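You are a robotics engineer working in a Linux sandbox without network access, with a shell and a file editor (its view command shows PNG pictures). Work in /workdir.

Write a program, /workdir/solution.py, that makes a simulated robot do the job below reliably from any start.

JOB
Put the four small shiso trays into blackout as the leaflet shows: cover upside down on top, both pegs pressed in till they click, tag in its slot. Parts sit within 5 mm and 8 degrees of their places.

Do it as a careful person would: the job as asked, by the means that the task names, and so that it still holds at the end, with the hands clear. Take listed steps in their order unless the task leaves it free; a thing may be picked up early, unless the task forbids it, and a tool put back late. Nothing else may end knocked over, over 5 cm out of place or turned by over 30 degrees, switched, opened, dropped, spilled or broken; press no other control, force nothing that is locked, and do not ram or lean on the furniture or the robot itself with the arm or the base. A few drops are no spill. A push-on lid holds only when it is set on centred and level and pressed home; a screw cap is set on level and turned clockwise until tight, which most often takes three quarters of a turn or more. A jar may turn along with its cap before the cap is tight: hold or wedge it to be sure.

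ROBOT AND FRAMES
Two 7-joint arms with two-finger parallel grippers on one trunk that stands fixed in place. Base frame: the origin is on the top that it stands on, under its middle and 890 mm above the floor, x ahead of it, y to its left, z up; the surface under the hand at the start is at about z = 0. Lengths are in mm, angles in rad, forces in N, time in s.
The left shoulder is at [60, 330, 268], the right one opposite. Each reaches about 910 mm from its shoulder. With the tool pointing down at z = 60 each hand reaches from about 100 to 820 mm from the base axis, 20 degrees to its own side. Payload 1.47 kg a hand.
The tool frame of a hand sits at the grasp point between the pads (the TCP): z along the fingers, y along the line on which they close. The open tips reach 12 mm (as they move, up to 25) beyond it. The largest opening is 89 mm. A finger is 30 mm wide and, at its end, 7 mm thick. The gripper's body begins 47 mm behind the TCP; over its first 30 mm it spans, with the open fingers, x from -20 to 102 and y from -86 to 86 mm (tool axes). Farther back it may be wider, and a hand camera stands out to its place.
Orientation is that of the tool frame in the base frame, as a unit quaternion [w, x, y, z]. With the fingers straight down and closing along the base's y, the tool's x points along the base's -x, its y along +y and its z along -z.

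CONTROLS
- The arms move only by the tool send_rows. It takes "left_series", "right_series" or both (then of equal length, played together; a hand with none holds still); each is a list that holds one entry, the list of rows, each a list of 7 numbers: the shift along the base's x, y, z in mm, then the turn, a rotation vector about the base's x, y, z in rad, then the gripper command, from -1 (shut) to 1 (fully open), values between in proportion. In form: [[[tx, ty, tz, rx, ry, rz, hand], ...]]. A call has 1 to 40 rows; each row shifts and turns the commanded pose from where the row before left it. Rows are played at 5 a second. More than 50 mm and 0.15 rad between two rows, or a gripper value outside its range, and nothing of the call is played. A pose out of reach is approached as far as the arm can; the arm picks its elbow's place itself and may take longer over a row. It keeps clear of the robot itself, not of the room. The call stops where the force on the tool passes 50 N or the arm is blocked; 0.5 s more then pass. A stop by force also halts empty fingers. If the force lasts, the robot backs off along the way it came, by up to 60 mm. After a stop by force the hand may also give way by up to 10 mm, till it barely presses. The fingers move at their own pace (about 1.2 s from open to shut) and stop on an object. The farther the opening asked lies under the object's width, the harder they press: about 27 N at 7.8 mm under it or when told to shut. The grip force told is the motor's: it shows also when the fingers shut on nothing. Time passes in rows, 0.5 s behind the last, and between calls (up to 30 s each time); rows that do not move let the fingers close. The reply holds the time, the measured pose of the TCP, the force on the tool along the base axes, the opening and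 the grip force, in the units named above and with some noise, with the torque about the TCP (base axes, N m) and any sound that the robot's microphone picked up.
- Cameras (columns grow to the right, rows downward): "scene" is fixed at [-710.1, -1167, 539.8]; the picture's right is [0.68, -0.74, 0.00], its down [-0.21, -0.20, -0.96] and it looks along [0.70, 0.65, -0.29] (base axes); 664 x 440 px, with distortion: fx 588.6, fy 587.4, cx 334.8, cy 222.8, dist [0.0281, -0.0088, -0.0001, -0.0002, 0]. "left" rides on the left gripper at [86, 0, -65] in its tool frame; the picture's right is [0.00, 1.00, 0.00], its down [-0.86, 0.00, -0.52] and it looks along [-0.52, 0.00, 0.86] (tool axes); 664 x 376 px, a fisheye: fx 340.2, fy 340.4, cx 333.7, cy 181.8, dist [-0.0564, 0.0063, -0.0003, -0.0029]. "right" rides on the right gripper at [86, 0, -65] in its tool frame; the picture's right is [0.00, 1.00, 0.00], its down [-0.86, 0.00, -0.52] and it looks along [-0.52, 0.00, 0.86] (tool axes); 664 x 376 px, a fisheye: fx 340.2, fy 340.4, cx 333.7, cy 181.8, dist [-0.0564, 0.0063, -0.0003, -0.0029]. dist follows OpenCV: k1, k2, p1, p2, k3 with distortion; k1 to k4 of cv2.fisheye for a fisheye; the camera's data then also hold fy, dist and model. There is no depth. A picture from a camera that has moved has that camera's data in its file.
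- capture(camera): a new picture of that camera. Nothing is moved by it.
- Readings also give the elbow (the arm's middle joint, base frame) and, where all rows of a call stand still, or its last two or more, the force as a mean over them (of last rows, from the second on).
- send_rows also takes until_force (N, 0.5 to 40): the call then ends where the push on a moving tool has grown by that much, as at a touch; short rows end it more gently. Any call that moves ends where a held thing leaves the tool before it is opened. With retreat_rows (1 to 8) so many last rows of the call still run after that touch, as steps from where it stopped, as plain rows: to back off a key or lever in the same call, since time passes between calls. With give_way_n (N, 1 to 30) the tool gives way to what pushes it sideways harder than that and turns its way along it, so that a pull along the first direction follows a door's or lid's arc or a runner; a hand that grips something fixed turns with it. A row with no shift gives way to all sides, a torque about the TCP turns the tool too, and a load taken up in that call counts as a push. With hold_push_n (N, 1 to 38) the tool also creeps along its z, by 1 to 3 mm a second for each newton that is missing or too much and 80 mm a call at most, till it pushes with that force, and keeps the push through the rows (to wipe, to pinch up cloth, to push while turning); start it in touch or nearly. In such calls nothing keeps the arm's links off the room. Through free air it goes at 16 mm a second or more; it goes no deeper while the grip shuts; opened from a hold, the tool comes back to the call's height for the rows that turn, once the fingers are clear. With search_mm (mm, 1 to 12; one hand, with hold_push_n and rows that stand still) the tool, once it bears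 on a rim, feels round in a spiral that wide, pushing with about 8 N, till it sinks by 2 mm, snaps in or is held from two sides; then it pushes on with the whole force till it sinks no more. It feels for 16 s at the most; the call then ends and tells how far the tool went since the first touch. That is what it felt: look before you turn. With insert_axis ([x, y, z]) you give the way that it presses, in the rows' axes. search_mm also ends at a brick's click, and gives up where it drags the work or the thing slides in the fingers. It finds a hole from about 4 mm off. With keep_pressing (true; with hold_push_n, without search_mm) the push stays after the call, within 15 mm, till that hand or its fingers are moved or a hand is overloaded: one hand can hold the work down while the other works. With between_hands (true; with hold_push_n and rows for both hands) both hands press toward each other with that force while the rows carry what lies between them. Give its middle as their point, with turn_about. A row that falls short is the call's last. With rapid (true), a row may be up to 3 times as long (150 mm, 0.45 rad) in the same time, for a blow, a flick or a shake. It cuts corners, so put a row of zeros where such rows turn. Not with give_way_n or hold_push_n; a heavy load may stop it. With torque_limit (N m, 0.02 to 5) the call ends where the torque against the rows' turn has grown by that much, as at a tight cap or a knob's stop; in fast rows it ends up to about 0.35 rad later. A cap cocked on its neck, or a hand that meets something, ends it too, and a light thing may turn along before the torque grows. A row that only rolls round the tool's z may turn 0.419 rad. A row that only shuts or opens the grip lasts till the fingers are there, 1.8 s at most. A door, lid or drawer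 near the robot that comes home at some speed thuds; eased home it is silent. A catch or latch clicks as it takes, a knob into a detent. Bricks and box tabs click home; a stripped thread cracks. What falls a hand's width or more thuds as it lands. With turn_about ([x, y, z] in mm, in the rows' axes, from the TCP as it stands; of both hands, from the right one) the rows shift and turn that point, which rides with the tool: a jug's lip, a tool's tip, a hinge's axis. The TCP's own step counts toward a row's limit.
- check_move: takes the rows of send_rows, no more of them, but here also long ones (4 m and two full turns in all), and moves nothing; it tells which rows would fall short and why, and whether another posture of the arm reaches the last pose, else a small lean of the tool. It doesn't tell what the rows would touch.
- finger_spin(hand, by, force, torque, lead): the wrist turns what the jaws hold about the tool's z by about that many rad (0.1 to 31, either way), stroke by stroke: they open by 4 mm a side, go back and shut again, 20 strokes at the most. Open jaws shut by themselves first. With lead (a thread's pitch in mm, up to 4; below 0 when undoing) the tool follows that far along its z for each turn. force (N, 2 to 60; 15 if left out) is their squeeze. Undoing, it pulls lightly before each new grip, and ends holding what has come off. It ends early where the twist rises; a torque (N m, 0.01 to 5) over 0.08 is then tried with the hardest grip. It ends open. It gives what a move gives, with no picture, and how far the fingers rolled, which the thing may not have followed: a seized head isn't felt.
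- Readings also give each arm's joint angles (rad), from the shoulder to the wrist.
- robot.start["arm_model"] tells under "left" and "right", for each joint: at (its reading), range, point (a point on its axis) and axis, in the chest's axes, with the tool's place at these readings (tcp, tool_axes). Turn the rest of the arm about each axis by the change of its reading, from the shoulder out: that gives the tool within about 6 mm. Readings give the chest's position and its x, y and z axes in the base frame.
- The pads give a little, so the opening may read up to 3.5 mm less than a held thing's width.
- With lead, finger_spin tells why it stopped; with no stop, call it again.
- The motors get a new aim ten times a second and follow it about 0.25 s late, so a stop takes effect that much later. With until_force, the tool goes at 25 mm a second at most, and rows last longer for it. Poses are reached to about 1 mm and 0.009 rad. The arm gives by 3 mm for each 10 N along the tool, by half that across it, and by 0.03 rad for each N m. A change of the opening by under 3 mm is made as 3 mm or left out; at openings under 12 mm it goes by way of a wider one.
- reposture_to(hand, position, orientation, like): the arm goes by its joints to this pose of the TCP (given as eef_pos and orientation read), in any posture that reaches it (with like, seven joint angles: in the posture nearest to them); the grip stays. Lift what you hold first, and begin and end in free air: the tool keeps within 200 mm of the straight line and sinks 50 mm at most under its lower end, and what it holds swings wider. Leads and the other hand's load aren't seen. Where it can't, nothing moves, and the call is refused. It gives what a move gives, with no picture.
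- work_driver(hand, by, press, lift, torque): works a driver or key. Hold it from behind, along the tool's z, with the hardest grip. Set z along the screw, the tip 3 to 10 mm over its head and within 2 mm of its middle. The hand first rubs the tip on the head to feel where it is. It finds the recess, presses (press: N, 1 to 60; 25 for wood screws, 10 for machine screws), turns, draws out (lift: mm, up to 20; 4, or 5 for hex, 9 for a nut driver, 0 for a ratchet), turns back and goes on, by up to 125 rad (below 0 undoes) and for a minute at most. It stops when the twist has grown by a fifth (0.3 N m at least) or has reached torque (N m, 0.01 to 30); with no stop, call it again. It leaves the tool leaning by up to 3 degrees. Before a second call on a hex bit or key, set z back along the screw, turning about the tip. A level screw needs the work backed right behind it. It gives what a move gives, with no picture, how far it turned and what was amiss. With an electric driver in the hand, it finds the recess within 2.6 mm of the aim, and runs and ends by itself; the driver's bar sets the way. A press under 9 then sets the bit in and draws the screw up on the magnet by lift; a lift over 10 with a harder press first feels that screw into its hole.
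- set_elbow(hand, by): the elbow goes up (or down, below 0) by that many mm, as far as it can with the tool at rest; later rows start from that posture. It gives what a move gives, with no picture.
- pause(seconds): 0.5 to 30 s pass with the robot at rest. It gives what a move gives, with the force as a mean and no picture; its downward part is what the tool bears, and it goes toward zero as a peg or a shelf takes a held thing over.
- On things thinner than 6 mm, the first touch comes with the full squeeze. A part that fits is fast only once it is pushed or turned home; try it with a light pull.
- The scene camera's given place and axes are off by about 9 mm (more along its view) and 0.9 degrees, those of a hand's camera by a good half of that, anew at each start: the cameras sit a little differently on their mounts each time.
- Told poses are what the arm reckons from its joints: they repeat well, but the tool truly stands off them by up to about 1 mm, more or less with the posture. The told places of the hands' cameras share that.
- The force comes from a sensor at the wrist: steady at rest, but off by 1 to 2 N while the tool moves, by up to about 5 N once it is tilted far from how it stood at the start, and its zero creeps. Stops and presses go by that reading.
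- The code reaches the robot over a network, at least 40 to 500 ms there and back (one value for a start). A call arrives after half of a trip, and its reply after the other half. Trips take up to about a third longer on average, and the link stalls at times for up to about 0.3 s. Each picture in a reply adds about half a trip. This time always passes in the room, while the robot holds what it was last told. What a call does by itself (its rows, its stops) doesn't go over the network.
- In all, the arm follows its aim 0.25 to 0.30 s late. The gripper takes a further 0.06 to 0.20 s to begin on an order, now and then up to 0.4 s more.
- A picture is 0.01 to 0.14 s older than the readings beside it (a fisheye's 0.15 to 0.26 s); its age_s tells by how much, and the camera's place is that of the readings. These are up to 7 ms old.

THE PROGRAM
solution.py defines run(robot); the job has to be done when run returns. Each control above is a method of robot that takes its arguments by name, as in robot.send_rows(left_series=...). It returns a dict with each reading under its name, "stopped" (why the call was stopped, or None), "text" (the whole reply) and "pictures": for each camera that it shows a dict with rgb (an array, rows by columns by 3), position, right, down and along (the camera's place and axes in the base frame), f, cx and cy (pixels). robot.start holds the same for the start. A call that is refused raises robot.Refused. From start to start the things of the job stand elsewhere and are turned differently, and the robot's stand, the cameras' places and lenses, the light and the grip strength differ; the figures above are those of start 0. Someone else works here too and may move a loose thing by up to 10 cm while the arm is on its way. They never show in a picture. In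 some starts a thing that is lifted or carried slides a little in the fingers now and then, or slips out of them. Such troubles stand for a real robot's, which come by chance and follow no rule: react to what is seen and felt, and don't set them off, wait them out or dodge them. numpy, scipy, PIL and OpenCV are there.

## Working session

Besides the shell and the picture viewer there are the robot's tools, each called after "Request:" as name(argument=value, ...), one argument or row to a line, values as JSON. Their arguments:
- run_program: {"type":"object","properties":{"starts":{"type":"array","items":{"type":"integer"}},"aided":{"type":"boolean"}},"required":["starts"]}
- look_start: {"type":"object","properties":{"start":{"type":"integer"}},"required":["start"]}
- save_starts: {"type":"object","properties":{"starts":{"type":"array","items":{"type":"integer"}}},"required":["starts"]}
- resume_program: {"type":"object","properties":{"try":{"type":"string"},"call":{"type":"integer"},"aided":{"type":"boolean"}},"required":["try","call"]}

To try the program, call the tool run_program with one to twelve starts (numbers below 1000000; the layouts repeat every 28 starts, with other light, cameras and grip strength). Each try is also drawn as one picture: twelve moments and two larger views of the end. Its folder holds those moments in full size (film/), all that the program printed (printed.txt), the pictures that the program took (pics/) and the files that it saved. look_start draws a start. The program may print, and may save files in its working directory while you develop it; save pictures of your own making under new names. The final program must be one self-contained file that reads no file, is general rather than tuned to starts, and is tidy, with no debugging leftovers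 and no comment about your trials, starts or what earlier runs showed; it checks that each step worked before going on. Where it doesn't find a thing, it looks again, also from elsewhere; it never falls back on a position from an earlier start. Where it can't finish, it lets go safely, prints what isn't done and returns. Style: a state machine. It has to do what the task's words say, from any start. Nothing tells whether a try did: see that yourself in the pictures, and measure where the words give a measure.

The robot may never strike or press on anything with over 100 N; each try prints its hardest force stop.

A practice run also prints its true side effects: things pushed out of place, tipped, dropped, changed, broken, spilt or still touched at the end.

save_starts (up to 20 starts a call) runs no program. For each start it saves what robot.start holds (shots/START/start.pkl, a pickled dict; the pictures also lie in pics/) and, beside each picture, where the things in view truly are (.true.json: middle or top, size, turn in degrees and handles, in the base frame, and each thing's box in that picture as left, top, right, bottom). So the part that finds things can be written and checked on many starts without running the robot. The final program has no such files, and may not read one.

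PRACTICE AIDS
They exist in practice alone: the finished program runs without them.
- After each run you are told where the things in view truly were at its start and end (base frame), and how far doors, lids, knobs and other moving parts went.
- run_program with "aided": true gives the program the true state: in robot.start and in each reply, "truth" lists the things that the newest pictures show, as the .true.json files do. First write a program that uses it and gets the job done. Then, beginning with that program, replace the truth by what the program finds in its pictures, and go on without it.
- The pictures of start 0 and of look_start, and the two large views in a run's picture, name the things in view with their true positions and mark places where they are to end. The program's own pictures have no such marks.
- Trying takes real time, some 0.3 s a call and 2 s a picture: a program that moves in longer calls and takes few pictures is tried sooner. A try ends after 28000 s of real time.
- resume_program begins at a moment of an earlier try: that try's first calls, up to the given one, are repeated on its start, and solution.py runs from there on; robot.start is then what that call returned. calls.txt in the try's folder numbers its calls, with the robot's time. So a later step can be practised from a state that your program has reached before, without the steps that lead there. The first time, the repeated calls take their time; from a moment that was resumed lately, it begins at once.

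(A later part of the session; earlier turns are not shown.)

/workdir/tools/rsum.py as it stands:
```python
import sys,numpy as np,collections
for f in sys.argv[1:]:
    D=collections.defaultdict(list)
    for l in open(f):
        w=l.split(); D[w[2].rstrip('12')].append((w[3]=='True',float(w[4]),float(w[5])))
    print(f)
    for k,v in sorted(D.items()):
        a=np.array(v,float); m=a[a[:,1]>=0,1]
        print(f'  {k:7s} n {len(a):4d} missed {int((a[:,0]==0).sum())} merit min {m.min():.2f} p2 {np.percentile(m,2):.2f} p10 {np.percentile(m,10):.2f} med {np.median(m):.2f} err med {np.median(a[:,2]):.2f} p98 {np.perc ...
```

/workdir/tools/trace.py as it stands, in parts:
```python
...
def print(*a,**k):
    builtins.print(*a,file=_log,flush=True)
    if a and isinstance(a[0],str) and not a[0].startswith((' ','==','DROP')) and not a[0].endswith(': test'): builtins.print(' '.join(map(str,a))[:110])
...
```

```bash
cd /workdir; sed -n 1,235p src/e_eyes.py; sed -n 312,330p src/e_eyes.py; cat tools/off.py; cat runs/079_start188/pics/255_right.json
```

```text
# ---------------------------------------------------------------- seeing

Edges = collections.namedtuple("Edges", "points steps offsets strengths")

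LOOKALIKES = {"peg": (*SEATS, *PEGS, "leaflet"), "bottle": ("tray", "leaflet"), "leaflet": ("board",),
              "board": ("tray", "cover", *SEATS)}


class View:
    """A picture of a hand's camera; `mounts` holds for each hand how its camera sits off the place told."""

    def __init__(self, picture, arm, mounts):
        self.picture, self.side, self.mounts, self.f = picture, arm.side, mounts, picture["f"]
        self.rgb = picture["rgb"].astype(np.float32) / 255
        self.paleness = self.rgb.mean(2)
        self.told = arm.pose[0] + arm.pose[1] @ CAMERA_PLACE, np.column_stack([picture[axis] for axis in ("right", "down", "along")])
        self.clear = self.mask_robot(arm)

    @property
    def pose(self):
        return compose(self.told, self.mounts[self.side])

    def project(self, points):
        (eye, axes), lens = self.pose, self.picture
        x, y, z = np.moveaxis((points - eye) @ axes, -1, 0)
        aside = np.hypot(x, y) + 1e-9
        angle = np.minimum(np.arctan2(aside, z), 1.3)
        bent = angle * np.polyval([*lens["dist"][3::-1], 1], angle * angle) / aside
        return np.stack([lens["f"] * x * bent + lens["cx"], lens["fy"] * y * bent + lens["cy"]], -1).astype(np.float32)

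    def behind(self, point, z):
        """The point at height z that shows where the given one does."""
        eye = self.pose[0]
        return eye + (point - eye) * (z - eye[2]) / (point - eye)[2]

    def sample(self, image, points):
        """Values of an image at points (rows, columns, 3) of the room."""
        return cv2.remap(image, self.project(points), None, cv2.INTER_LINEAR)

    def blot(self, mask, spheres):
        eye, axes = self.pose
        local = (spheres[:, :3] - eye) @ axes
        for centre, radius, pixel in zip(local, spheres[:, 3], self.project(spheres[:, :3])):
            distance = np.linalg.norm(centre)
            if distance > 1.5 * radius and centre[2] > 0.3 * distance:
                cv2.circle(mask, pixel.round().astype(int).tolist(), int(self.f * np.arcsin(radius / distance)), 0, -1)

    def mask_robot(self, arm):
        """1 where the picture shows neither the robot nor the dark rim of the lens."""
        mask = np.zeros(self.rgb.shape[:2], np.float32)
        cv2.circle(mask, (int(self.picture["cx"]), int(self.picture["cy"])), int(self.f * 0.99), 1, -1)
        mask[[0, -1]] = mask[:, [0, -1]] = 0
        self.blot(mask, np.column_stack(arm.other.body(shape=hand_spheres(arm.other.opening))))
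        self.blot(mask, np.column_stack(arm.body())[:10])
        gap, tip, (position, axes) = arm.opening / 2, tip_length(arm.opening), arm.pose
        for s in (1, -1):
            for finger in (block((-15.5, 15.5), (s * (gap - 0.5), s * (gap + 8)), (tip + 0.5, tip - 12)),
                           block((-15.5, 15.5), (s * (gap - 0.5), s * (gap + 14)), (tip - 10, tip - 42)),
                           block((-14, 14), (s * (gap + 2), s * (gap + 22)), (tip - 38, tip - 62))):
                cv2.fillConvexPoly(mask, cv2.convexHull(self.project(finger @ axes.T + position).round().astype(np.int32)), 0)
        return mask

    def unexplained(self, scene, name):
        """The clear part of the picture, less what shows things that could be taken for the named one."""
        mask = self.clear.copy()
        for other in LOOKALIKES.get(kind(name), ("leaflet",)):
            if other in scene:
                points = np.vstack([solid.outline((self.pose[0] - scene[other][0]) @ scene[other][1], 0.03)[0] for solid in SHAPES[other]])
                points = points @ scene[other][1].T + scene[other][0]
                points = points[(points - self.pose[0]) @ self.pose[1][:, 2] > 0]
                if len(points):
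                    cv2.fillConvexPoly(mask, cv2.convexHull(self.project(points).round().astype(np.int32)), 0)
        return mask

    def sharpness(self, points):
        """The weight of this view for points: 1 at 400 mm, more from nearer by."""
        return 400 ** 2 / ((points - self.pose[0]) ** 2).sum(-1)

    def depths(self, scene, names, points):
        """How far the rays toward points go till they meet one of the named things."""
        eye = self.pose[0]
        rays, depths = unit(points - eye), np.full(len(points), np.inf)
        for name in names:
            position, axes = scene[name]
            for solid in SHAPES.get(name, ()):
                depths = np.minimum(depths, solid.depths((eye - position) @ axes, rays @ axes))
        return depths

    def shows(self, scene, name, point):
        """Whether a point of a thing is in view, hidden neither by the robot nor by other things."""
        depth = self.depths(scene, scene.keys() - {name}, point[None])[0]
        return self.sample(self.clear, point[None, None]).item() > 0.99 and depth > np.linalg.norm(point - self.pose[0]) - 3

    def outline(self, scene, name):
        """The outline of a thing as far as it should show: points, their steps of one pixel outward, and the piece of each."""
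        eye, (position, axes) = self.pose[0], scene[name]
        found = [(*solid.outline((eye - position) @ axes, 2.5 / self.f), k) for k, solid in enumerate(SHAPES[name]) if solid.colour]
        points, normals = (np.vstack([part[j] for part in found]) @ axes.T for j in (0, 1))
        points, pieces = points + position, np.concatenate([np.full(len(part[0]), part[2]) for part in found])
        distances = np.linalg.norm(points - eye, axis=1)
        steps = normals * distances[:, None] / self.f
        shows = self.sample(self.clear, points[:, None] + steps[:, None] * vec(-3, 3)[:, None]).min(1) > 0.99
        others = [other for other in scene if other != name]
        for offset in (-1.5, 2):
            shows[shows] = self.depths(scene, others, (points + steps * offset)[shows]) > distances[shows] - 1.5
        limits = np.where(np.array([solid.stands_out for solid in SHAPES[name]])[pieces], distances - 1.5, np.inf)
        for k, solid in enumerate(SHAPES[name]):
            shows &= (pieces == k) | (solid.depths((eye - position) @ axes, unit(points + steps * 2 - eye) @ axes) >= limits)
        return points[shows], steps[shows], pieces[shows]

    def edges(self, scene, name, reach):
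        """For each point of the outline, the best fitting edge within `reach` pixels: how far out it lies and how clear it is."""
        points, steps, pieces = self.outline(scene, name)
        offsets, strengths = np.zeros((2, len(points)))
        along = np.arange(-reach - 4, reach + 4.1, 0.5)
        for k in np.unique(pieces):
            rows = np.flatnonzero(pieces == k)
            profile = self.sample(self.rgb, points[rows, None] + steps[rows, None] * along[:, None])
            inside = cv2.blur(likeness(SHAPES[name][k].colour, profile), (5, 1))
            fall = np.minimum(inside[:, 5:-11] - inside[:, 11:-5], 1)
            contrast = np.linalg.norm(profile[:, 7:-9] - profile[:, 9:-7], axis=2)
            fitness = fall * contrast / (contrast + 0.1) * (1 - 0.4 * (along[8:-8] / reach) ** 2)
            best = fitness.argmax(1)
            window = profile[np.arange(len(rows))[:, None], best[:, None] + np.arange(3, 14)]
            swing = window[:, 1:3].mean(1) - window[:, 8:10].mean(1)
            slope = np.maximum(np.einsum("nkc,nc->nk", window[:, :-2] - window[:, 2:], swing), 0) ** 2
            offsets[rows] = along[best + 8] + slope @ np.arange(-2, 2.1, 0.5) / (slope.sum(1) + 1e-12)
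            strengths[rows] = ramp(fall[np.arange(len(rows)), best], 0.12, 0.45)
        return Edges(points, steps, offsets, strengths)


def nudged(pose, twist):
    return pose[0] + twist[:3], turn(twist[3:]) @ pose[1]


def twist_to(pose, goal):
    return np.r_[goal[0] - pose[0], rotvec(goal[1] @ pose[1].T)]


def stiffness(shifts, turns, axes=np.eye(3)):
    """How firmly a pose is known, from its spread along (mm) and about (degrees) the axes."""
    return np.kron(np.diag([1, 0]), axes / np.square(shifts) @ axes.T) + np.kron(np.diag([0, 1]), axes / np.square(vec(*turns) * DEG) @ axes.T)


MOUNT_STIFFNESS, STEADY = stiffness((4, 4, 8), (0.5, 0.5, 0.5)), stiffness((1.5, 1.5, 3), (10, 10, 10))
# In pixels: the noise of an edge's place, and how much larger or smaller the light makes a whole outline look.
EDGE_NOISE, SWELL = 1.2, 0.35


def adjust(scene, views, beliefs, reaches, calibrate=False):
    """Moves things till their outlines fit the edges in the views. `beliefs` gives a pose and its stiffness for each of them.

    With `calibrate`, the cameras' mounts are fitted too."""
    mounts = views[0].mounts if calibrate else {}
    poses, beliefs = collections.ChainMap(scene, mounts), beliefs | dict.fromkeys(mounts, (level([0, 0, 0], 0), MOUNT_STIFFNESS))
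    columns = {name: slice(7 * k, 7 * k + 6) for k, name in enumerate(beliefs)}
    firmness = block_diag(*(block_diag(firm, SWELL ** -2) for _, firm in beliefs.values()))
    for reach in reaches:
        rates, offsets, strengths = [], [], []
        for view, name in itertools.product(views, [name for name in beliefs if name in scene]):
            edges, (eye, _), told = view.edges(scene, name, reach), view.pose, view.told[1]
            normals = edges.steps / (edges.steps ** 2).sum(1, keepdims=True)
            rate = np.zeros((len(normals), len(firmness)))
            rate[:, columns[name]] = np.hstack([normals, np.cross(edges.points - scene[name][0], normals)])
            rate[:, columns[name].stop] = 1
            if calibrate:
                rate[:, columns[view.side]] = -np.hstack([normals @ told, np.cross(edges.points - eye, normals) @ told])
            rates.append(rate), offsets.append(edges.offsets), strengths.append(edges.strengths)
        rates, offsets, strengths = np.vstack(rates), np.concatenate(offsets), np.concatenate(strengths)
        pull = firmness @ np.concatenate([np.r_[twist_to(poses[name], pose), 0] for name, (pose, _) in beliefs.items()])
        twists = np.zeros(len(pull))
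        for scale in np.geomspace(reach, 0.5 + reach / 12, 5):
            weighted = rates.T * strengths / (1 + ((offsets - rates @ twists) / scale) ** 2) ** 2 / EDGE_NOISE ** 2
            twists = np.linalg.solve(weighted @ rates + firmness, weighted @ offsets + pull)
        for name in beliefs:
            (mounts if name in mounts else scene)[name] = nudged(poses[name], twists[columns[name]])


def support(scene, views, name):
    """How many points of a thing's outline lie on an edge, and how many should."""
    edges = [view.edges(scene, name, 2) for view in views]
    return sum(e.strengths @ np.exp(-(e.offsets / 1.4) ** 2) for e in edges), sum(len(e.offsets) for e in edges)


def plan_outline(name, pose, spacing):
    """Points on a thing's outline as seen from above, and the bearings of the outward normals there."""
    eye, colour, found = (Z * 5000 - pose[0]) @ pose[1], SHAPES[name][0].colour, []
    for solid in SHAPES[name]:
        if solid.colour == colour:
            points, normals = solid.outline(eye, spacing / 5000)
            rays = unit(points + normals * spacing / 3 - eye)
            free = np.all([np.isinf(other.depths(eye, rays)) for other in SHAPES[name] if other.colour == colour], 0)
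            found.append(np.column_stack([points @ pose[1].T + pose[0], bearing(pose[1] @ normals.T)])[free])
    return np.vstack(found)


def slopes(views, images, grid):
    """How a colour falls off on a level grid, toward each of 16 bearings; images hold its likeness and a mask."""
    total, weights = 0, 0.05
    for view, image in zip(views, images):
        flat, mask = cv2.split(view.sample(image, grid))
        weight = (cv2.erode(mask, None) > 0.9) * view.sharpness(grid).astype(np.float32)
        slope = np.array([cv2.Sobel(flat, -1, 0, 1), cv2.Sobel(flat, -1, 1, 0)]) / -4
        total, weights = total + slope * weight * 1.5 / (np.hypot(*slope) + 0.5), weights + weight
    return np.tensordot(np.float32([heading(k * np.pi / 8)[:2] for k in range(16)]), total / weights, 1)


def peaks(scene, views, name, stance, centre, half, count):
    """Poses, turned from a stance about the vertical, at which the views show a thing's colour within its outline."""
    step, period = SEARCH[kind(name)]
    points = plan_outline(name, stance, 2 * step)
    size = np.linalg.norm(points[:, :2], axis=1).max()
    pad = int(size / step) + 2
    xs, ys = (np.arange(-(h // step) - pad, h // step + pad + 1) * step + c for c, h in zip(centre, half))
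    images = [cv2.blur(np.dstack([likeness(SHAPES[name][0].colour, view.rgb), view.unexplained(scene, name)]), (3, 3)) for view in views]
    heights = np.round(points[:, 2] / (4 * step))
    maps = {z: slopes(views, images, np.stack(np.meshgrid(xs, ys, [points[heights == z, 2].mean()], indexing="ij"), -1)[:, :, 0])
            for z in np.unique(heights)}
    yaws = np.linspace(0, period, int(period * size / step / 1.5) + 1, endpoint=False)
    votes = np.zeros((len(yaws), len(xs) - 2 * pad, len(ys) - 2 * pad), np.float32)
    for vote, yaw in zip(votes, yaws):
        cells = np.round(points[:, :3] @ turn(Z * yaw).T / step).astype(int) + pad
        for (i, j, _), z, k in zip(cells, heights, np.round((points[:, 3] + yaw) / np.pi * 8).astype(int) % 16):
            vote += maps[z][k, i:i + vote.shape[0], j:j + vote.shape[1]]
    best, found = votes.max(0) / len(points), []
    while len(found) < count and best.max() > 0.08:
        i, j = np.unravel_index(best.argmax(), best.shape)
        found.append(compose(level([xs[i + pad], ys[j + pad], 0], yaws[votes[:, i, j].argmax()]), stance))
        best[max(i - 5, 0):i + 6, max(j - 5, 0):j + 6] = 0
    return found


def dark_room(views, obstacles, low, counts):
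TABLE, CELL = (vec(330, 0), vec(330, 850)), 12
WIDE, NARROW = (12, 7, 4, 2.5, 2), (4, 2.5, 2)
SLIDES = [vec(x, 0, z) for x, z in ((0, 0), (6, 0), (-6, 0), (0, 6), (0, -6))]
# The least merit of a sighting that is believed, for each kind, and of one that needs no second thought.
FAIR, GOOD = {"board": 0.35, "leaflet": 0.4, "bottle": 0.4, "tray": 0.45, "cover": 0.3, "pot": 0.45, "peg": 0.5, "tag": 0.55}, 0.7
# So many points of its outline have to show before a large thing is believed to lie far from its last place.
LEAP_HITS = {"tray": 50, "cover": 100}
Sighting = collections.namedtuple("Sighting", "pose hits count")


def merit(sighting):
    return sighting.hits / (sighting.count + 8)


def worth(sighting):
    return sighting.hits * merit(sighting)


class Eyes:
"""offline helpers: library + mock robot"""
import glob,pickle,json
src=''.join(open(f).read() for f in sorted(glob.glob('/workdir/src/[a-y]_*.py')))
exec(src+open('/workdir/tools/dev.py').read())
np.set_printoptions(suppress=True,precision=2,linewidth=200)
class Mock:
    class Refused(Exception): pass
    def __init__(s,k):
        s.start=pickle.load(open(f'/workdir/shots/{k}/start.pkl','rb'))
        T={}
        for f in glob.glob(f'/workdir/shots/{k}/pics/*.true.json'):
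            j=json.load(open(f))
            for t in (j if isinstance(j,list) else j['things']): T[(t['name'],tuple(t['centre']))]=t
        s.start['truth']=list(T.values())
{"position": [395.7, -26.7, 322.1], "right": [0.7073, 0.7069, -0.0013], "down": [0.7035, -0.7038, 0.0994], "along": [0.0693, -0.0713, -0.9951], "f": 340.2, "cx": 333.7, "cy": 181.8, "fy": 340.4, "dist": [-0.0564, 0.0063, -0.0003, -0.0029], "model": "fisheye", "age_s": 0.183}
```

```bash
cd /workdir; cat src/d_shapes.py; python3 -c "
from PIL import Image
n=['216_left','248_right','255_right','270_left']
im=Image.new('RGB',(1328,752))
for i,k in enumerate(n): im.paste(Image.open(f'runs/079_start188/pics/{k}.png'),(i%2*664,i//2*376))
im.save('/tmp/m188.png')"
```

```text
# ---------------------------------------------------------------- how the things look

# Hue and its spread in degrees, and the saturation from which a pixel counts in full.
HUES = {"green": (97, 22, 0.5), "orange": (29, 11, 0.5), "yellow": (46, 11, 0.5), "blue": (225, 18, 0.5), "purple": (290, 20, 0.33),
        "pink": (335, 16, 0.5), "moss": (115, 18, 0.3)}


def ramp(value, zero, one):
    return np.clip((value - zero) / (one - zero), 0, 1)


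def likeness(colour, rgb):
    """How much pixels (rows, columns, 3; from 0 to 1) look like a colour."""
    hue, saturation, value = cv2.split(cv2.cvtColor(rgb, cv2.COLOR_RGB2HSV))
    if colour in HUES:
        middle, width, vivid = HUES[colour]
        return ramp(np.abs(wrap(hue - middle, 360)), 1.8 * width, width) * ramp(saturation, 0.4 * vivid, vivid) * ramp(value, 0.06, 0.14)
    light = rgb @ np.float32([0.3, 0.5, 0.2])
    if colour == "black":
        return -1.2 * np.log(light + 0.12) - 1.5 * likeness("green", rgb)
    if colour == "grey":
        return -2.5 * np.log(light + 0.04) * ramp(saturation, 0.5, 0.3)
    return ramp(np.log(light + 0.04), -1.3, -0.3) * ramp(saturation, 0.5, 0.3) * 1.5


class Solid:
    """A convex piece of a thing. Its outline is sought in its colour; one without a colour only hides others.

    A piece that `stands_out` shows also in front of the thing's other pieces; `opening` is the half side of a square hole in its top."""

    def __init__(self, colour, *corners, stands_out=False, opening=0):
        corners = np.vstack(corners)
        hull = ConvexHull(corners)
        face, k = np.nonzero(hull.neighbors > np.arange(len(hull.neighbors))[:, None])
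        self.colour, self.stands_out, self.opening, self.middle = colour, stands_out, opening, corners.mean(0)
        self.radius = np.linalg.norm(corners - self.middle, axis=1).max()
        self.planes = np.unique(hull.equations.round(6), axis=0)
        self.sides = hull.equations[[face, hull.neighbors[face, k]]]
        self.ends = corners[[hull.simplices[face, (k + 1) % 3], hull.simplices[face, (k + 2) % 3]]]

    def outline(self, eye, spacing):
        """Points on the outline as seen from `eye`, so many rad apart, and the outward normals there."""
        facing = self.sides @ np.r_[eye, 1] > 0
        a, b = self.ends[:, facing[0] != facing[1]]
        across = np.cross(unit(a - eye), unit(b - eye))
        lengths = np.linalg.norm(across, axis=1)
        total = np.r_[0, np.cumsum(lengths)]
        at = np.arange(spacing / 2, total[-1], max(spacing, total[-1] / 200))
        k = np.searchsorted(total, at) - 1
        points, normals = a[k] + (b - a)[k] * ((at - total[k]) / lengths[k])[:, None], across[k] / lengths[k, None]
        return points, normals * np.sign(((points - self.middle) * normals).sum(1, keepdims=True))

    def depths(self, eye, rays):
        """How far unit rays from `eye` go till they meet the piece."""
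        depths, offset = np.full(len(rays), np.inf), self.middle - eye
        near = np.flatnonzero(np.maximum(rays @ offset, 0) ** 2 >= offset @ offset - self.radius ** 2)
        if len(near):
            rate = rays[near] @ self.planes[:, :3].T
            at = -(self.planes @ np.r_[eye, 1]) / np.where(rate == 0, 1e-12, rate)
            first, last = np.where(rate < 0, at, -np.inf).max(1), np.where(rate < 0, np.inf, at).min(1)
            solid = np.abs(eye[:2] + rays[near, :2] * first[:, None]).max(1) >= self.opening if self.opening else True
            depths[near] = np.where((first < last) & (first > 0) & solid, first, np.inf)
        return depths


def ring(half, radius, z, centre=(0, 0), steps=4):
    """Corners of a level rectangle with these half sides, rounded in so many steps."""
    return np.array([heading((quarter + k / steps) * 90 * DEG) * radius + [*centre + vec(*signs) * (np.array(half) - radius), z]
                     for quarter, signs in enumerate([(1, 1), (-1, 1), (-1, -1), (1, -1)]) for k in range(steps + 1)])


def disc(radius, z, centre=(0, 0)):
    return ring(radius, radius, z, centre, 5)


def block(xs, ys, zs):
    return np.array(list(itertools.product(xs, ys, zs)), float)


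def shell(colour, tub, opening):
    """The watering tray or the cover: skirt, tub and two ears."""
    return [Solid(colour, ring(119.4, 24.5, 0, steps=3), ring(119.6, 24.7, -12.3, steps=3), opening=opening),
            Solid(tub, ring(108.5, 13, -12.3, steps=3), ring(103, 11, -38.5, steps=3)),
            *[Solid(colour, disc(12.75, 0.6, (0, end * HOLE)), disc(12.75, -5.2, (0, end * HOLE)), block((-11, 11), [end * 119], (0.6, -5.2)))
              for end in (1, -1)]]


def pot(colour):
    """A small tray: rim, tub, knob and seedlings."""
    return [Solid(colour, ring(53.1, 21.6, 29.8, steps=3), ring(53.5, 22, 26.9, steps=3)), Solid(None, ring(46, 14, 26.9), ring(43, 14, 0)),
            Solid(colour, disc(9, 63), disc(6, 30), stands_out=True), Solid(None, ring(40, 10, 30), ring(38, 10, 42))]


@functools.lru_cache
def lettering(step):
    """The print on either face of the tag's plate, without the plate's rim, in pixels of `step` mm."""
    face = np.ones((240, 420), np.float32)
    words = [("S", 24, 96), ("H", 108, 181), ("I", 195, 213), ("S", 228, 300), ("O", 305, 394), ("DARK", 27, 180), ("2", 197, 228), ("DAYS", 244, 392)]
    for k, (word, left, right) in enumerate(words):
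        top, bottom = (17, 104) if k < 5 else (165, 207)
        ink = cv2.putText(np.zeros((120, 400), np.uint8), word, (10, 100), cv2.FONT_HERSHEY_SIMPLEX, 3, 255, 13)
        x, y, width, height = cv2.boundingRect(ink)
        face[top:bottom, left:right] -= cv2.resize(ink[y:y + height, x:x + width], (right - left, bottom - top)) / 255
    return cv2.resize(face, None, fx=0.1 / step, fy=0.1 / step, interpolation=cv2.INTER_AREA)


GRAIN = np.random.default_rng(0).normal(0, 0.008, (128, 128)).astype(np.float32)
SHAPES = {
    "tray": shell("green", None, 110) + [Solid("green", block((124, 137), (-9.7, 9.7), (1.2, -26.5))), Solid("green", block((119, 125), (-9.7, 9.7), (1.2, -10)))],
    "cover": shell("black", "black", 0),
    **{colour: pot(colour) for colour in SEATS},
    **dict.fromkeys(PEGS, [Solid("yellow", disc(9.25, -0.2), disc(7.8, 9)), Solid("yellow", disc(7.8, 9), disc(9.25, 16.2), disc(8.45, 18.4)),
                           Solid("yellow", disc(3.7, 0), disc(3.7, -12.7), disc(1.5, -17.65))]),
    "tag": [Solid("white", block((-1.5, 1.5), (-23, 23), (22, 50))), Solid(None, block((-1.5, 1.5), (-5, 5), (0, 22)))],
    "board": [Solid("white", ring((160.3, 460.3), 14, 0), ring((160.3, 460.3), 14, -1)),
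              Solid("grey", block((-150, -126.4), (235, 335), (0, 20.5)), stands_out=True),
              Solid("grey", block((-145.3, -131.3), (389.7, 410.5), (0, 26.3)), stands_out=True)],
    "leaflet": [Solid("white", block((0, 1), (-211, 211), (0, 304)) @ LEAFLET_LEAN.T)],
    "bottle": [Solid("moss", [(x, y, z) for x, z in ((-33.6, 208), (-33.6, 228.3), (37, 225), (48, 190)) for y in (-11.4, 11.4)])]}
```

View /tmp/m188.png

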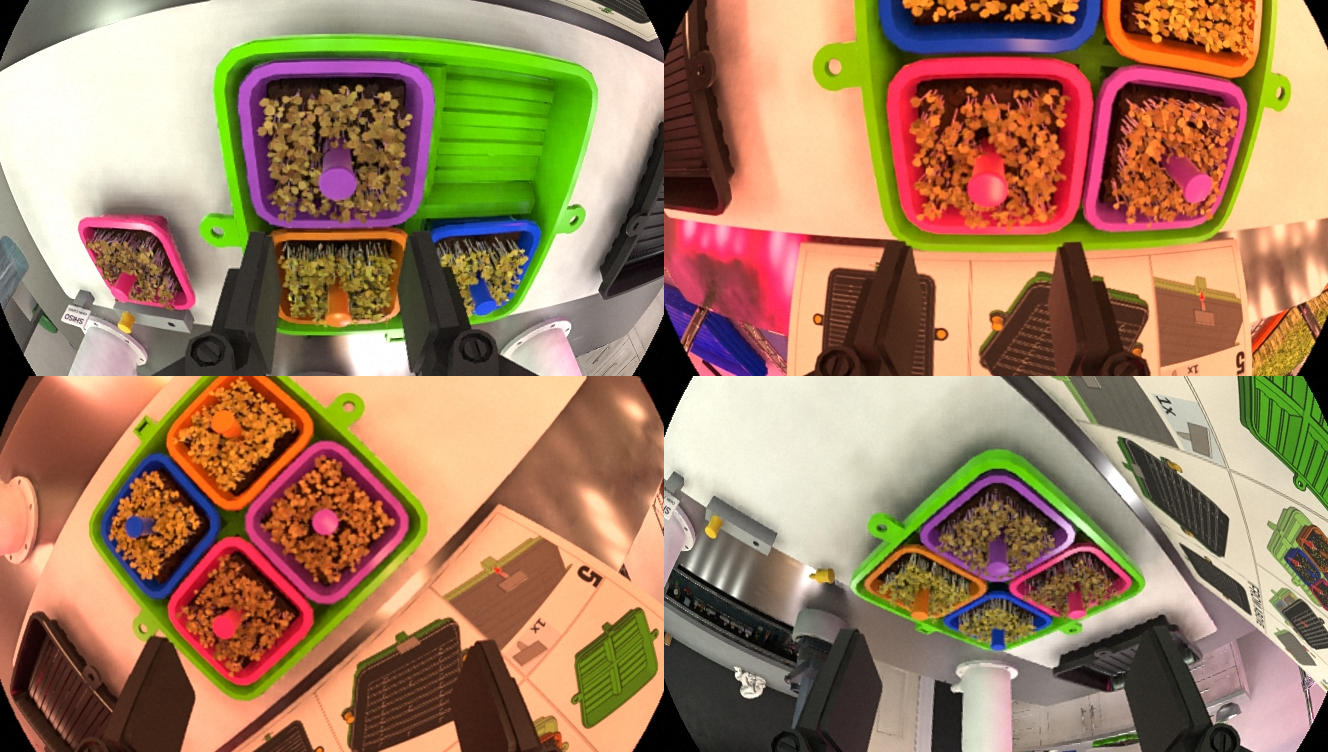

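```bash
cd /workdir; cat > /tmp/cast.py <<'E'
import glob,numpy as np,cv2,sys
from multiprocessing import Pool
def white(f):
    im=cv2.imread(f)[:,:,::-1][::4,::4].reshape(-1,3).astype(float)
    l=im.min(1); m=l>=np.percentile(l,80)
    return np.median(im[m],0)
def one(d):
    out=[]
    for side in('left','right'):
        fs=sorted(glob.glob(f'{d}/pics/*_{side}.png'))[1:]
        w=np.array([white(f) for f in fs[:40]])
        r=np.log(w[:,[0,2]]/w[:,[1]])
        out.append((d,side,np.median(w,0),np.median(r,0),np.median(r[:5],0),np.percentile(r,10,axis=0),np.percentile(r,90,axis=0)))
    return out
np.set_printoptions(precision=2,suppress=True,linewidth=200)
ds=sorted(glob.glob('runs/079_*')+glob.glob('runs/075_*')+glob.glob('runs/069_*')+glob.glob('runs/064_*')+glob.glob('runs/061_*')+glob.glob('runs/058_*'))
with Pool() as p: R=sum(p.map(one,ds),[])
R.sort(key=lambda r:r[3][0]-r[3][1])
for r in R[:8]+R[60:76:3]+R[-14:]: print(*r)
print(np.array([r[3] for r in R]).mean(0),np.array([r[3] for r in R]).std(0))
for f in sorted(glob.glob('runs/079_start188/pics/*_right.png'))[:24]: print(f[-13:],white(f))
E
nproc; time python3 /tmp/cast.py; cat tools/reg.sh tools/regress.py
```

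```text
2
runs/079_start189 left [167.  177.  182.5] [-0.05  0.02] [-0.04  0.03] [-0.08  0.01] [-0.02  0.04]
runs/075_start167 left [198. 204. 200.] [-0.03  0.02] [-0.04  0.02] [-0.04 -0.01] [0.01 0.03]
runs/075_start170 right [214.5 214.  217.5] [-0.01  0.01] [0.   0.02] [-0.04 -0.  ] [0.01 0.02]
runs/064_start153 right [225.5 230.  229.5] [-0.02 -0.  ] [-0.01 -0.01] [-0.03 -0.03] [0.   0.02]
runs/075_start170 left [211.  208.5 207. ] [-0.01  0.01] [-0.04  0.01] [-0.05 -0.03] [0.02 0.02]
runs/064_start150 right [203. 204. 206.] [-0.    0.01] [0. 0.] [-0.03 -0.01] [0.01 0.03]
runs/069_start156 right [209.5 210.5 210.5] [-0.01 -0.01] [ 0. -0.] [-0.04 -0.02] [0.03 0.03]
runs/064_start150 left [190. 192. 188.] [-0.01 -0.01] [-0.01 -0.01] [-0.04 -0.03] [0.01 0.01]
runs/075_start169 right [236.  234.5 225. ] [ 0.02 -0.04] [ 0.02 -0.04] [-0.   -0.06] [ 0.04 -0.02]
runs/069_start155 right [229. 226. 216.] [ 0.02 -0.04] [ 0.02 -0.04] [ 0.   -0.05] [ 0.05 -0.  ]
runs/058_start126 right [195. 190. 183.] [ 0.02 -0.04] [ 0.03 -0.02] [ 0.   -0.06] [ 0.04 -0.01]
runs/079_start186 right [217.5 210.5 202.5] [ 0.03 -0.03] [ 0.04 -0.03] [ 0.01 -0.05] [0.05 0.01]
runs/058_start126 left [216. 212. 202.] [ 0.01 -0.05] [-0.01 -0.04] [-0.02 -0.08] [ 0.02 -0.04]
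runs/061_start134 left [237. 232. 217.] [ 0.01 -0.07] [ 0.   -0.05] [-0.02 -0.08] [ 0.03 -0.04]
runs/061_start131 left [241.  225.5 207.5] [ 0.06 -0.08] [ 0.05 -0.08] [ 0.03 -0.11] [ 0.08 -0.06]
runs/064_start149 right [229.  214.5 201. ] [ 0.06 -0.08] [ 0.08 -0.09] [ 0.04 -0.1 ] [ 0.09 -0.05]
runs/079_start179 right [220. 204. 189.] [ 0.07 -0.08] [ 0.08 -0.07] [ 0.05 -0.09] [ 0.09 -0.06]
runs/061_start141 right [234.  219.5 202. ] [ 0.07 -0.08] [ 0.08 -0.08] [ 0.04 -0.1 ] [ 0.1  -0.05]
runs/064_start146 right [252. 233. 217.] [ 0.06 -0.08] [ 0.07 -0.1 ] [ 0.02 -0.1 ] [ 0.12 -0.05]
runs/058_start127 left [215. 199. 179.] [ 0.07 -0.08] [ 0.05 -0.06] [ 0.01 -0.1 ] [ 0.08 -0.05]
runs/061_start136 left [212.5 194.5 184. ] [ 0.08 -0.07] [ 0.06 -0.09] [ 0.04 -0.1 ] [ 0.11 -0.06]
runs/075_start173 right [238. 224. 203.] [ 0.06 -0.09] [ 0.07 -0.1 ] [ 0.04 -0.12] [ 0.09 -0.07]
runs/058_start118 left [234.  211.5 193.5] [ 0.1  -0.08] [ 0.1  -0.08] [ 0.05 -0.13] [ 0.12 -0.07]
runs/069_start163 right [238. 216. 197.] [ 0.1  -0.09] [ 0.12 -0.1 ] [ 0.07 -0.11] [ 0.13 -0.06]
runs/061_start133 left [225.  205.  184.5] [ 0.09 -0.11] [ 0.09 -0.09] [ 0.06 -0.14] [ 0.11 -0.08]
runs/061_start131 right [239.  210.5 192. ] [ 0.13 -0.09] [ 0.15 -0.08] [ 0.08 -0.1 ] [ 0.17 -0.07]
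runs/061_start141 left [212. 189. 170.] [ 0.11 -0.12] [ 0.08 -0.11] [ 0.06 -0.13] [ 0.12 -0.09]
runs/079_start188 right [255.  200.5 151. ] [ 0.24 -0.29] [ 0.24 -0.29] [ 0.19 -0.31] [ 0.46 -0.21]
[ 0.03 -0.05] [0.03 0.03]
000_right.png [255. 184. 135.]
057_right.png [255. 194. 157.]
064_right.png [255. 209. 160.]
073_right.png [255. 182. 136.]
079_right.png [255. 200. 148.]
117_right.png [255. 205. 152.]
123_right.png [255. 194. 143.]
131_right.png [255. 190. 139.]
229_right.png [255. 190. 141.]
240_right.png [255. 202. 156.]
248_right.png [255. 209. 161.]
255_right.png [255. 195. 147.]
284_right.png [255. 219. 164.]
290_right.png [255. 208. 155.]
297_right.png [255. 200. 146.]
357_right.png [198. 109.  94.]
362_right.png [254. 160. 131.]
368_right.png [255. 217. 163.]
375_right.png [255. 210. 157.]
383_right.png [255. 206. 154.]
389_right.png [255. 204. 154.]
408_right.png [255. 211. 158.]
414_right.png [255. 206. 154.]
420_right.png [255. 192. 140.]
#!/bin/bash
# tools/reg.sh out mode prefixes
o=$1; shift; cd /workdir; python3 tools/regress.py 0 "$@" > /tmp/r0 & python3 tools/regress.py 1 "$@" > /tmp/r1; wait; cat /tmp/r0 /tmp/r1 > /tmp/$o.txt; python3 tools/rsum.py /tmp/$o.txt
"""replays looks and surveys of saved runs: python3 tools/regress.py half(0/1) mode prefix..."""
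exec(open('/workdir/tools/vis.py').read())
import sys,time,re
half,mode=int(sys.argv[1]),sys.argv[2]
runs=sorted(os.path.basename(d) for p in sys.argv[3:] for d in glob.glob(f'/workdir/runs/{p}*'))[half::2]
TN={'tray':'watering','cover':'cover','tag':'crop tag','pot':'shiso','peg':'rim peg'}
def err(n,p,T):
    k=kind(n); c=[t for t in T or [] if TN.get(k,'?') in t['name']]
    if not c: return -1
    mid=p[0]+p[1]@{'tray':vec(9,0,-20)}.get(k,Z*{'pot':31.5,'tag':25,'cover':-20}.get(k,0))
    return min(np.linalg.norm(t['centre']-mid) for t in c)
for run in runs:
    N=len(glob.glob(f'/workdir/runs/{run}/cap_*'))
    if mode=='survey':
        log=open(f'/workdir/runs/{run}/log.txt').read(); f=[int(x) for x in re.findall(r'found (\d+)',log.split('== seat_pot')[0])]
        views=[]; e=None; T=[]
        for n in range(1,f[-1]+1):
            c,p,arm=load(run,n); T+=c['truth'] or []
            e=e or Eyes(arm.link,Scene(unseen=level([0,0,0],0))); views.append(View(p,arm,e.mounts))
        M={}; oa=e.accept
        def accept(name,seen): M[name]=merit(seen); return oa(name,seen)
        e.accept=accept
        e.survey(views[:f[0]]); del e.scene['unseen']; e.scene['tag']=e.scene.holder(); e.calibrate(views); e.discover(PEGS,views)
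        for n in PARTS[:-1]: print(run,0,n.replace(' ',''),n in e.scene,round(M.get(n,0),2),round(err(n,e.scene[n],T),1) if n in e.scene else 999,flush=True)
        continue
    for n in range(1,N+1):
        c=pickle.load(open(f'/workdir/runs/{run}/cap_{n:03d}.pkl','rb'))
        names=[x for x in c['names'] if kind(x) in mode.split(',')]
        if not names: continue
        c,v,e,arm=replay(run,n)
        if c['held']: e.follow_held(c['held'],v,arm.pose[1])
        for x in c['names']:
            if x not in names and x!='tray': continue
            ok=e.follow(x,v); s=e.glance(x,v)
            if x in names: print(run,n,x.replace(' ',''),ok,round(merit(s),2) if s.count>=15 else -1,round(err(x,e.scene[x],c['truth']),1),flush=True)
real	0m25.903s
user	0m43.105s
sys	0m3.415s
```

```bash
cd /workdir; cp -r src /tmp/src_v5; grep -n "View(\|\.rgb\|paleness" src/*.py tools/vis.py tools/trace_eyes.py | cut -c1-170; cat tools/vis.py; cat > /tmp/cast2.py <<'E'
import glob,numpy as np,cv2,sys
def one(d):
    out=[]
    for side in('left','right'):
        fs=[f for f in sorted(glob.glob(f'{d}/pics/*.png'))[3:13] if side in f][:5]
        p=np.vstack([cv2.imread(f)[::4,::4,::-1].reshape(-1,3) for f in fs]).astype(float)
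        l=p.min(1); a=np.median(p[l>=np.percentile(l,85)],0)
        q=p[p.max(1)<252]; l=q.min(1); b=np.median(q[l>=np.percentile(l,92)],0)
        out.append((d,side,a,np.log(a[[0,2]]/a[1]),b,np.log(b[[0,2]]/b[1])))
    return out
np.set_printoptions(precision=2,suppress=True,linewidth=200)
ds=sorted(glob.glob('runs/079_*')+glob.glob('runs/075_*')+glob.glob('runs/069_*')+glob.glob('runs/064_*')+glob.glob('runs/061_*')+glob.glob('runs/058_*'))
R=sum(map(one,ds),[])
R.sort(key=lambda r:r[3][0]-r[3][1])
for r in R[:4]+R[-6:]: print(*r)
A=np.array([r[3] for r in R]);B=np.array([r[5] for r in R]);print(A.mean(0),A.std(0),B.mean(0),B.std(0),np.abs(A-B).max(0),(A-B).std(0))
for k in np.argsort(-np.abs(A-B).max(1))[:5]: print(*R[k])
E
python3 /tmp/cast2.py
```

```text
src/e_eyes.py:16:        self.rgb = picture["rgb"].astype(np.float32) / 255
src/e_eyes.py:17:        self.paleness = self.rgb.mean(2)
src/e_eyes.py:52:        mask = np.zeros(self.rgb.shape[:2], np.float32)
src/e_eyes.py:120:            profile = self.sample(self.rgb, points[rows, None] + steps[rows, None] * along[:, None])
src/e_eyes.py:217:    images = [cv2.blur(np.dstack([likeness(SHAPES[name][0].colour, view.rgb), view.unexplained(scene, name)]), (3, 3)) for view in views]
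src/e_eyes.py:240:        dark = ramp(np.log(cv2.morphologyEx(view.rgb.max(2), cv2.MORPH_OPEN, np.ones((7, 7))) + 0.12), -0.7, -1.3)
src/e_eyes.py:284:    flat = view.sample(view.paleness, middle - downs[:, None, None] * axes[:, 2] + rights[:, None] * axes[:, 1]) + GRAIN[:len(downs), :len(rights)]
src/e_eyes.py:294:    paper = cv2.morphologyEx(view.rgb, cv2.MORPH_CLOSE, np.ones((7, 7)))
src/e_eyes.py:295:    ink = np.minimum(1 - view.rgb[..., 1] / (paper[..., 1] + 0.01), 0.3) * likeness("white", paper) * cv2.erode(mask, None, iterations=4)
src/e_eyes.py:339:        return View(self.link.robot.capture(camera=arm.side)["pictures"][arm.side], arm, self.mounts)
tools/vis.py:16:    img=view.rgb.copy()
tools/vis.py:35:    im=Image.fromarray((view.rgb*255).astype(np.uint8)).crop((x0,y0,x0+2*half,y0+2*half)).resize((2*half*scale,)*2,Image.BICUBIC); d=ImageDraw.Draw(im)
tools/vis.py:45:    return c,View(p,arm,e.mounts),e,arm
tools/trace_eyes.py:9:    return View(r['pictures'][arm.side],arm,s.mounts)
"""offline vision helpers"""
import os; os.environ['OMP_NUM_THREADS']='1'
exec(open('/workdir/tools/off.py').read())
from PIL import Image, ImageDraw
_mock={}
def load(run,n):
    c=pickle.load(open(f'/workdir/runs/{run}/cap_{n:03d}.pkl','rb'))
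    k=int(run.split('start')[1])%28
    link=Link(_mock.setdefault(k,Mock(k))); link.readings=c['state']
    side,p=list(c['pictures'].items())[0]; arm=link.arms[side]; arm.asked=c['asked']
    return c,p,arm
def fresh(): return {s:level([0,0,0],0) for s in SIDES}
def truth_scene(run):
    return true_scene(type('L',(),dict(readings=Mock(int(run.split('start')[1])%28).start)))
def overlay(view,scene,names,scale=2,reach=3,mask=True,text=''):
    img=view.rgb.copy()
    if mask: img=img*(0.75+0.25*view.clear[...,None])+(1-view.clear[...,None])*vec(0.0,0.12,0.2)
    im=Image.fromarray((img*255).clip(0,255).astype(np.uint8)).resize((int(664*scale),int(376*scale)),Image.BICUBIC); d=ImageDraw.Draw(im)
    for n in names:
        if n not in scene or n not in SHAPES: continue
        e=view.edges(scene,n,reach)
        if not len(e.points): continue
        for p,o,s in zip((view.project(e.points)+.5)*scale,e.offsets,e.strengths):
            d.rectangle([p[0]-.6,p[1]-.6,p[0]+.6,p[1]+.6],fill=(0,255,255) if s>.5 and abs(o)<1.2 else (255,0,0) if s>.5 else (120,0,255))
    im=im.rotate(180); ImageDraw.Draw(im).text((3,3),text,fill=(255,255,0)); return im
def montage(ims,cols,out):
    w=max(i.width for i in ims);h=max(i.height for i in ims)
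    W=Image.new('RGB',(w*cols,h*((len(ims)+cols-1)//cols)))
    for i,im in enumerate(ims): W.paste(im,(w*(i%cols),h*(i//cols)))
    W.save(out)
RUNS=[f'033_start{k}' for k in range(6)]+[f'036_start{k}' for k in (6,7,9,10,12,14,15)]
def zoom(view,scene,name,half=45,scale=4,draw=True,text=''):
    c=view.project(scene[name][0]+scene[name][1][:,2]*(25 if name=='tag' else 0))
    x0,y0=int(c[0]-half),int(c[1]-half)
    im=Image.fromarray((view.rgb*255).astype(np.uint8)).crop((x0,y0,x0+2*half,y0+2*half)).resize((2*half*scale,)*2,Image.BICUBIC); d=ImageDraw.Draw(im)
    if draw:
        e=view.edges(scene,name,3)
        if len(e.points):
          for p,o,s in zip((view.project(e.points)+.5-[x0,y0])*scale,e.offsets,e.strengths):
            d.rectangle([p[0]-.6,p[1]-.6,p[0]+.6,p[1]+.6],fill=(0,255,255) if s>.5 and abs(o)<1.2 else (255,0,0) if s>.5 else (120,0,255))
    im=im.rotate(180); ImageDraw.Draw(im).text((3,3),text,fill=(255,255,0)); return im
def replay(run,n):
    """cap of a vision run: (cap, view, eyes with the scene before the look)"""
    c,p,arm=load(run,n); e=Eyes(arm.link,Scene(c['prior'])); e.mounts=c['mounts']
    return c,View(p,arm,e.mounts),e,arm
runs/079_start189 left [190. 199. 204.] [-0.05  0.02] [197. 208. 213.] [-0.05  0.02]
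runs/075_start167 left [201. 208. 212.] [-0.03  0.02] [208. 215. 218.] [-0.03  0.01]
runs/075_start170 right [221. 222. 226.] [-0.    0.02] [225. 227. 231.] [-0.01  0.02]
runs/064_start150 right [206. 206. 209.] [0.   0.01] [211. 211. 214.] [0.   0.01]
runs/061_start133 left [234. 213. 194.] [ 0.09 -0.09] [234. 214. 195.] [ 0.09 -0.09]
runs/058_start118 left [238. 218. 197.] [ 0.09 -0.1 ] [240. 220. 200.] [ 0.09 -0.1 ]
runs/069_start163 right [241. 217. 199.] [ 0.1  -0.09] [241. 215. 199.] [ 0.11 -0.08]
runs/061_start141 left [215. 199. 176.] [ 0.08 -0.12] [226. 208. 183.] [ 0.08 -0.13]
runs/061_start131 right [249. 214. 201.] [ 0.15 -0.06] [236. 205. 184.] [ 0.14 -0.11]
runs/079_start188 right [255. 204. 154.] [ 0.22 -0.28] [234. 143. 111.] [ 0.49 -0.25]
[ 0.03 -0.04] [0.03 0.04] [ 0.03 -0.04] [0.05 0.04] [0.27 0.05] [0.03 0.01]
runs/079_start188 right [255. 204. 154.] [ 0.22 -0.28] [234. 143. 111.] [ 0.49 -0.25]
runs/075_start173 left [255. 254. 239.] [ 0.   -0.06] [233. 216. 196.] [ 0.08 -0.1 ]
runs/061_start131 right [249. 214. 201.] [ 0.15 -0.06] [236. 205. 184.] [ 0.14 -0.11]
runs/061_start140 left [255. 255. 254.] [ 0. -0.] [220. 218. 208.] [ 0.01 -0.05]
runs/079_start181 right [254. 254. 252.] [ 0.   -0.01] [227. 218. 213.] [ 0.04 -0.02]
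```

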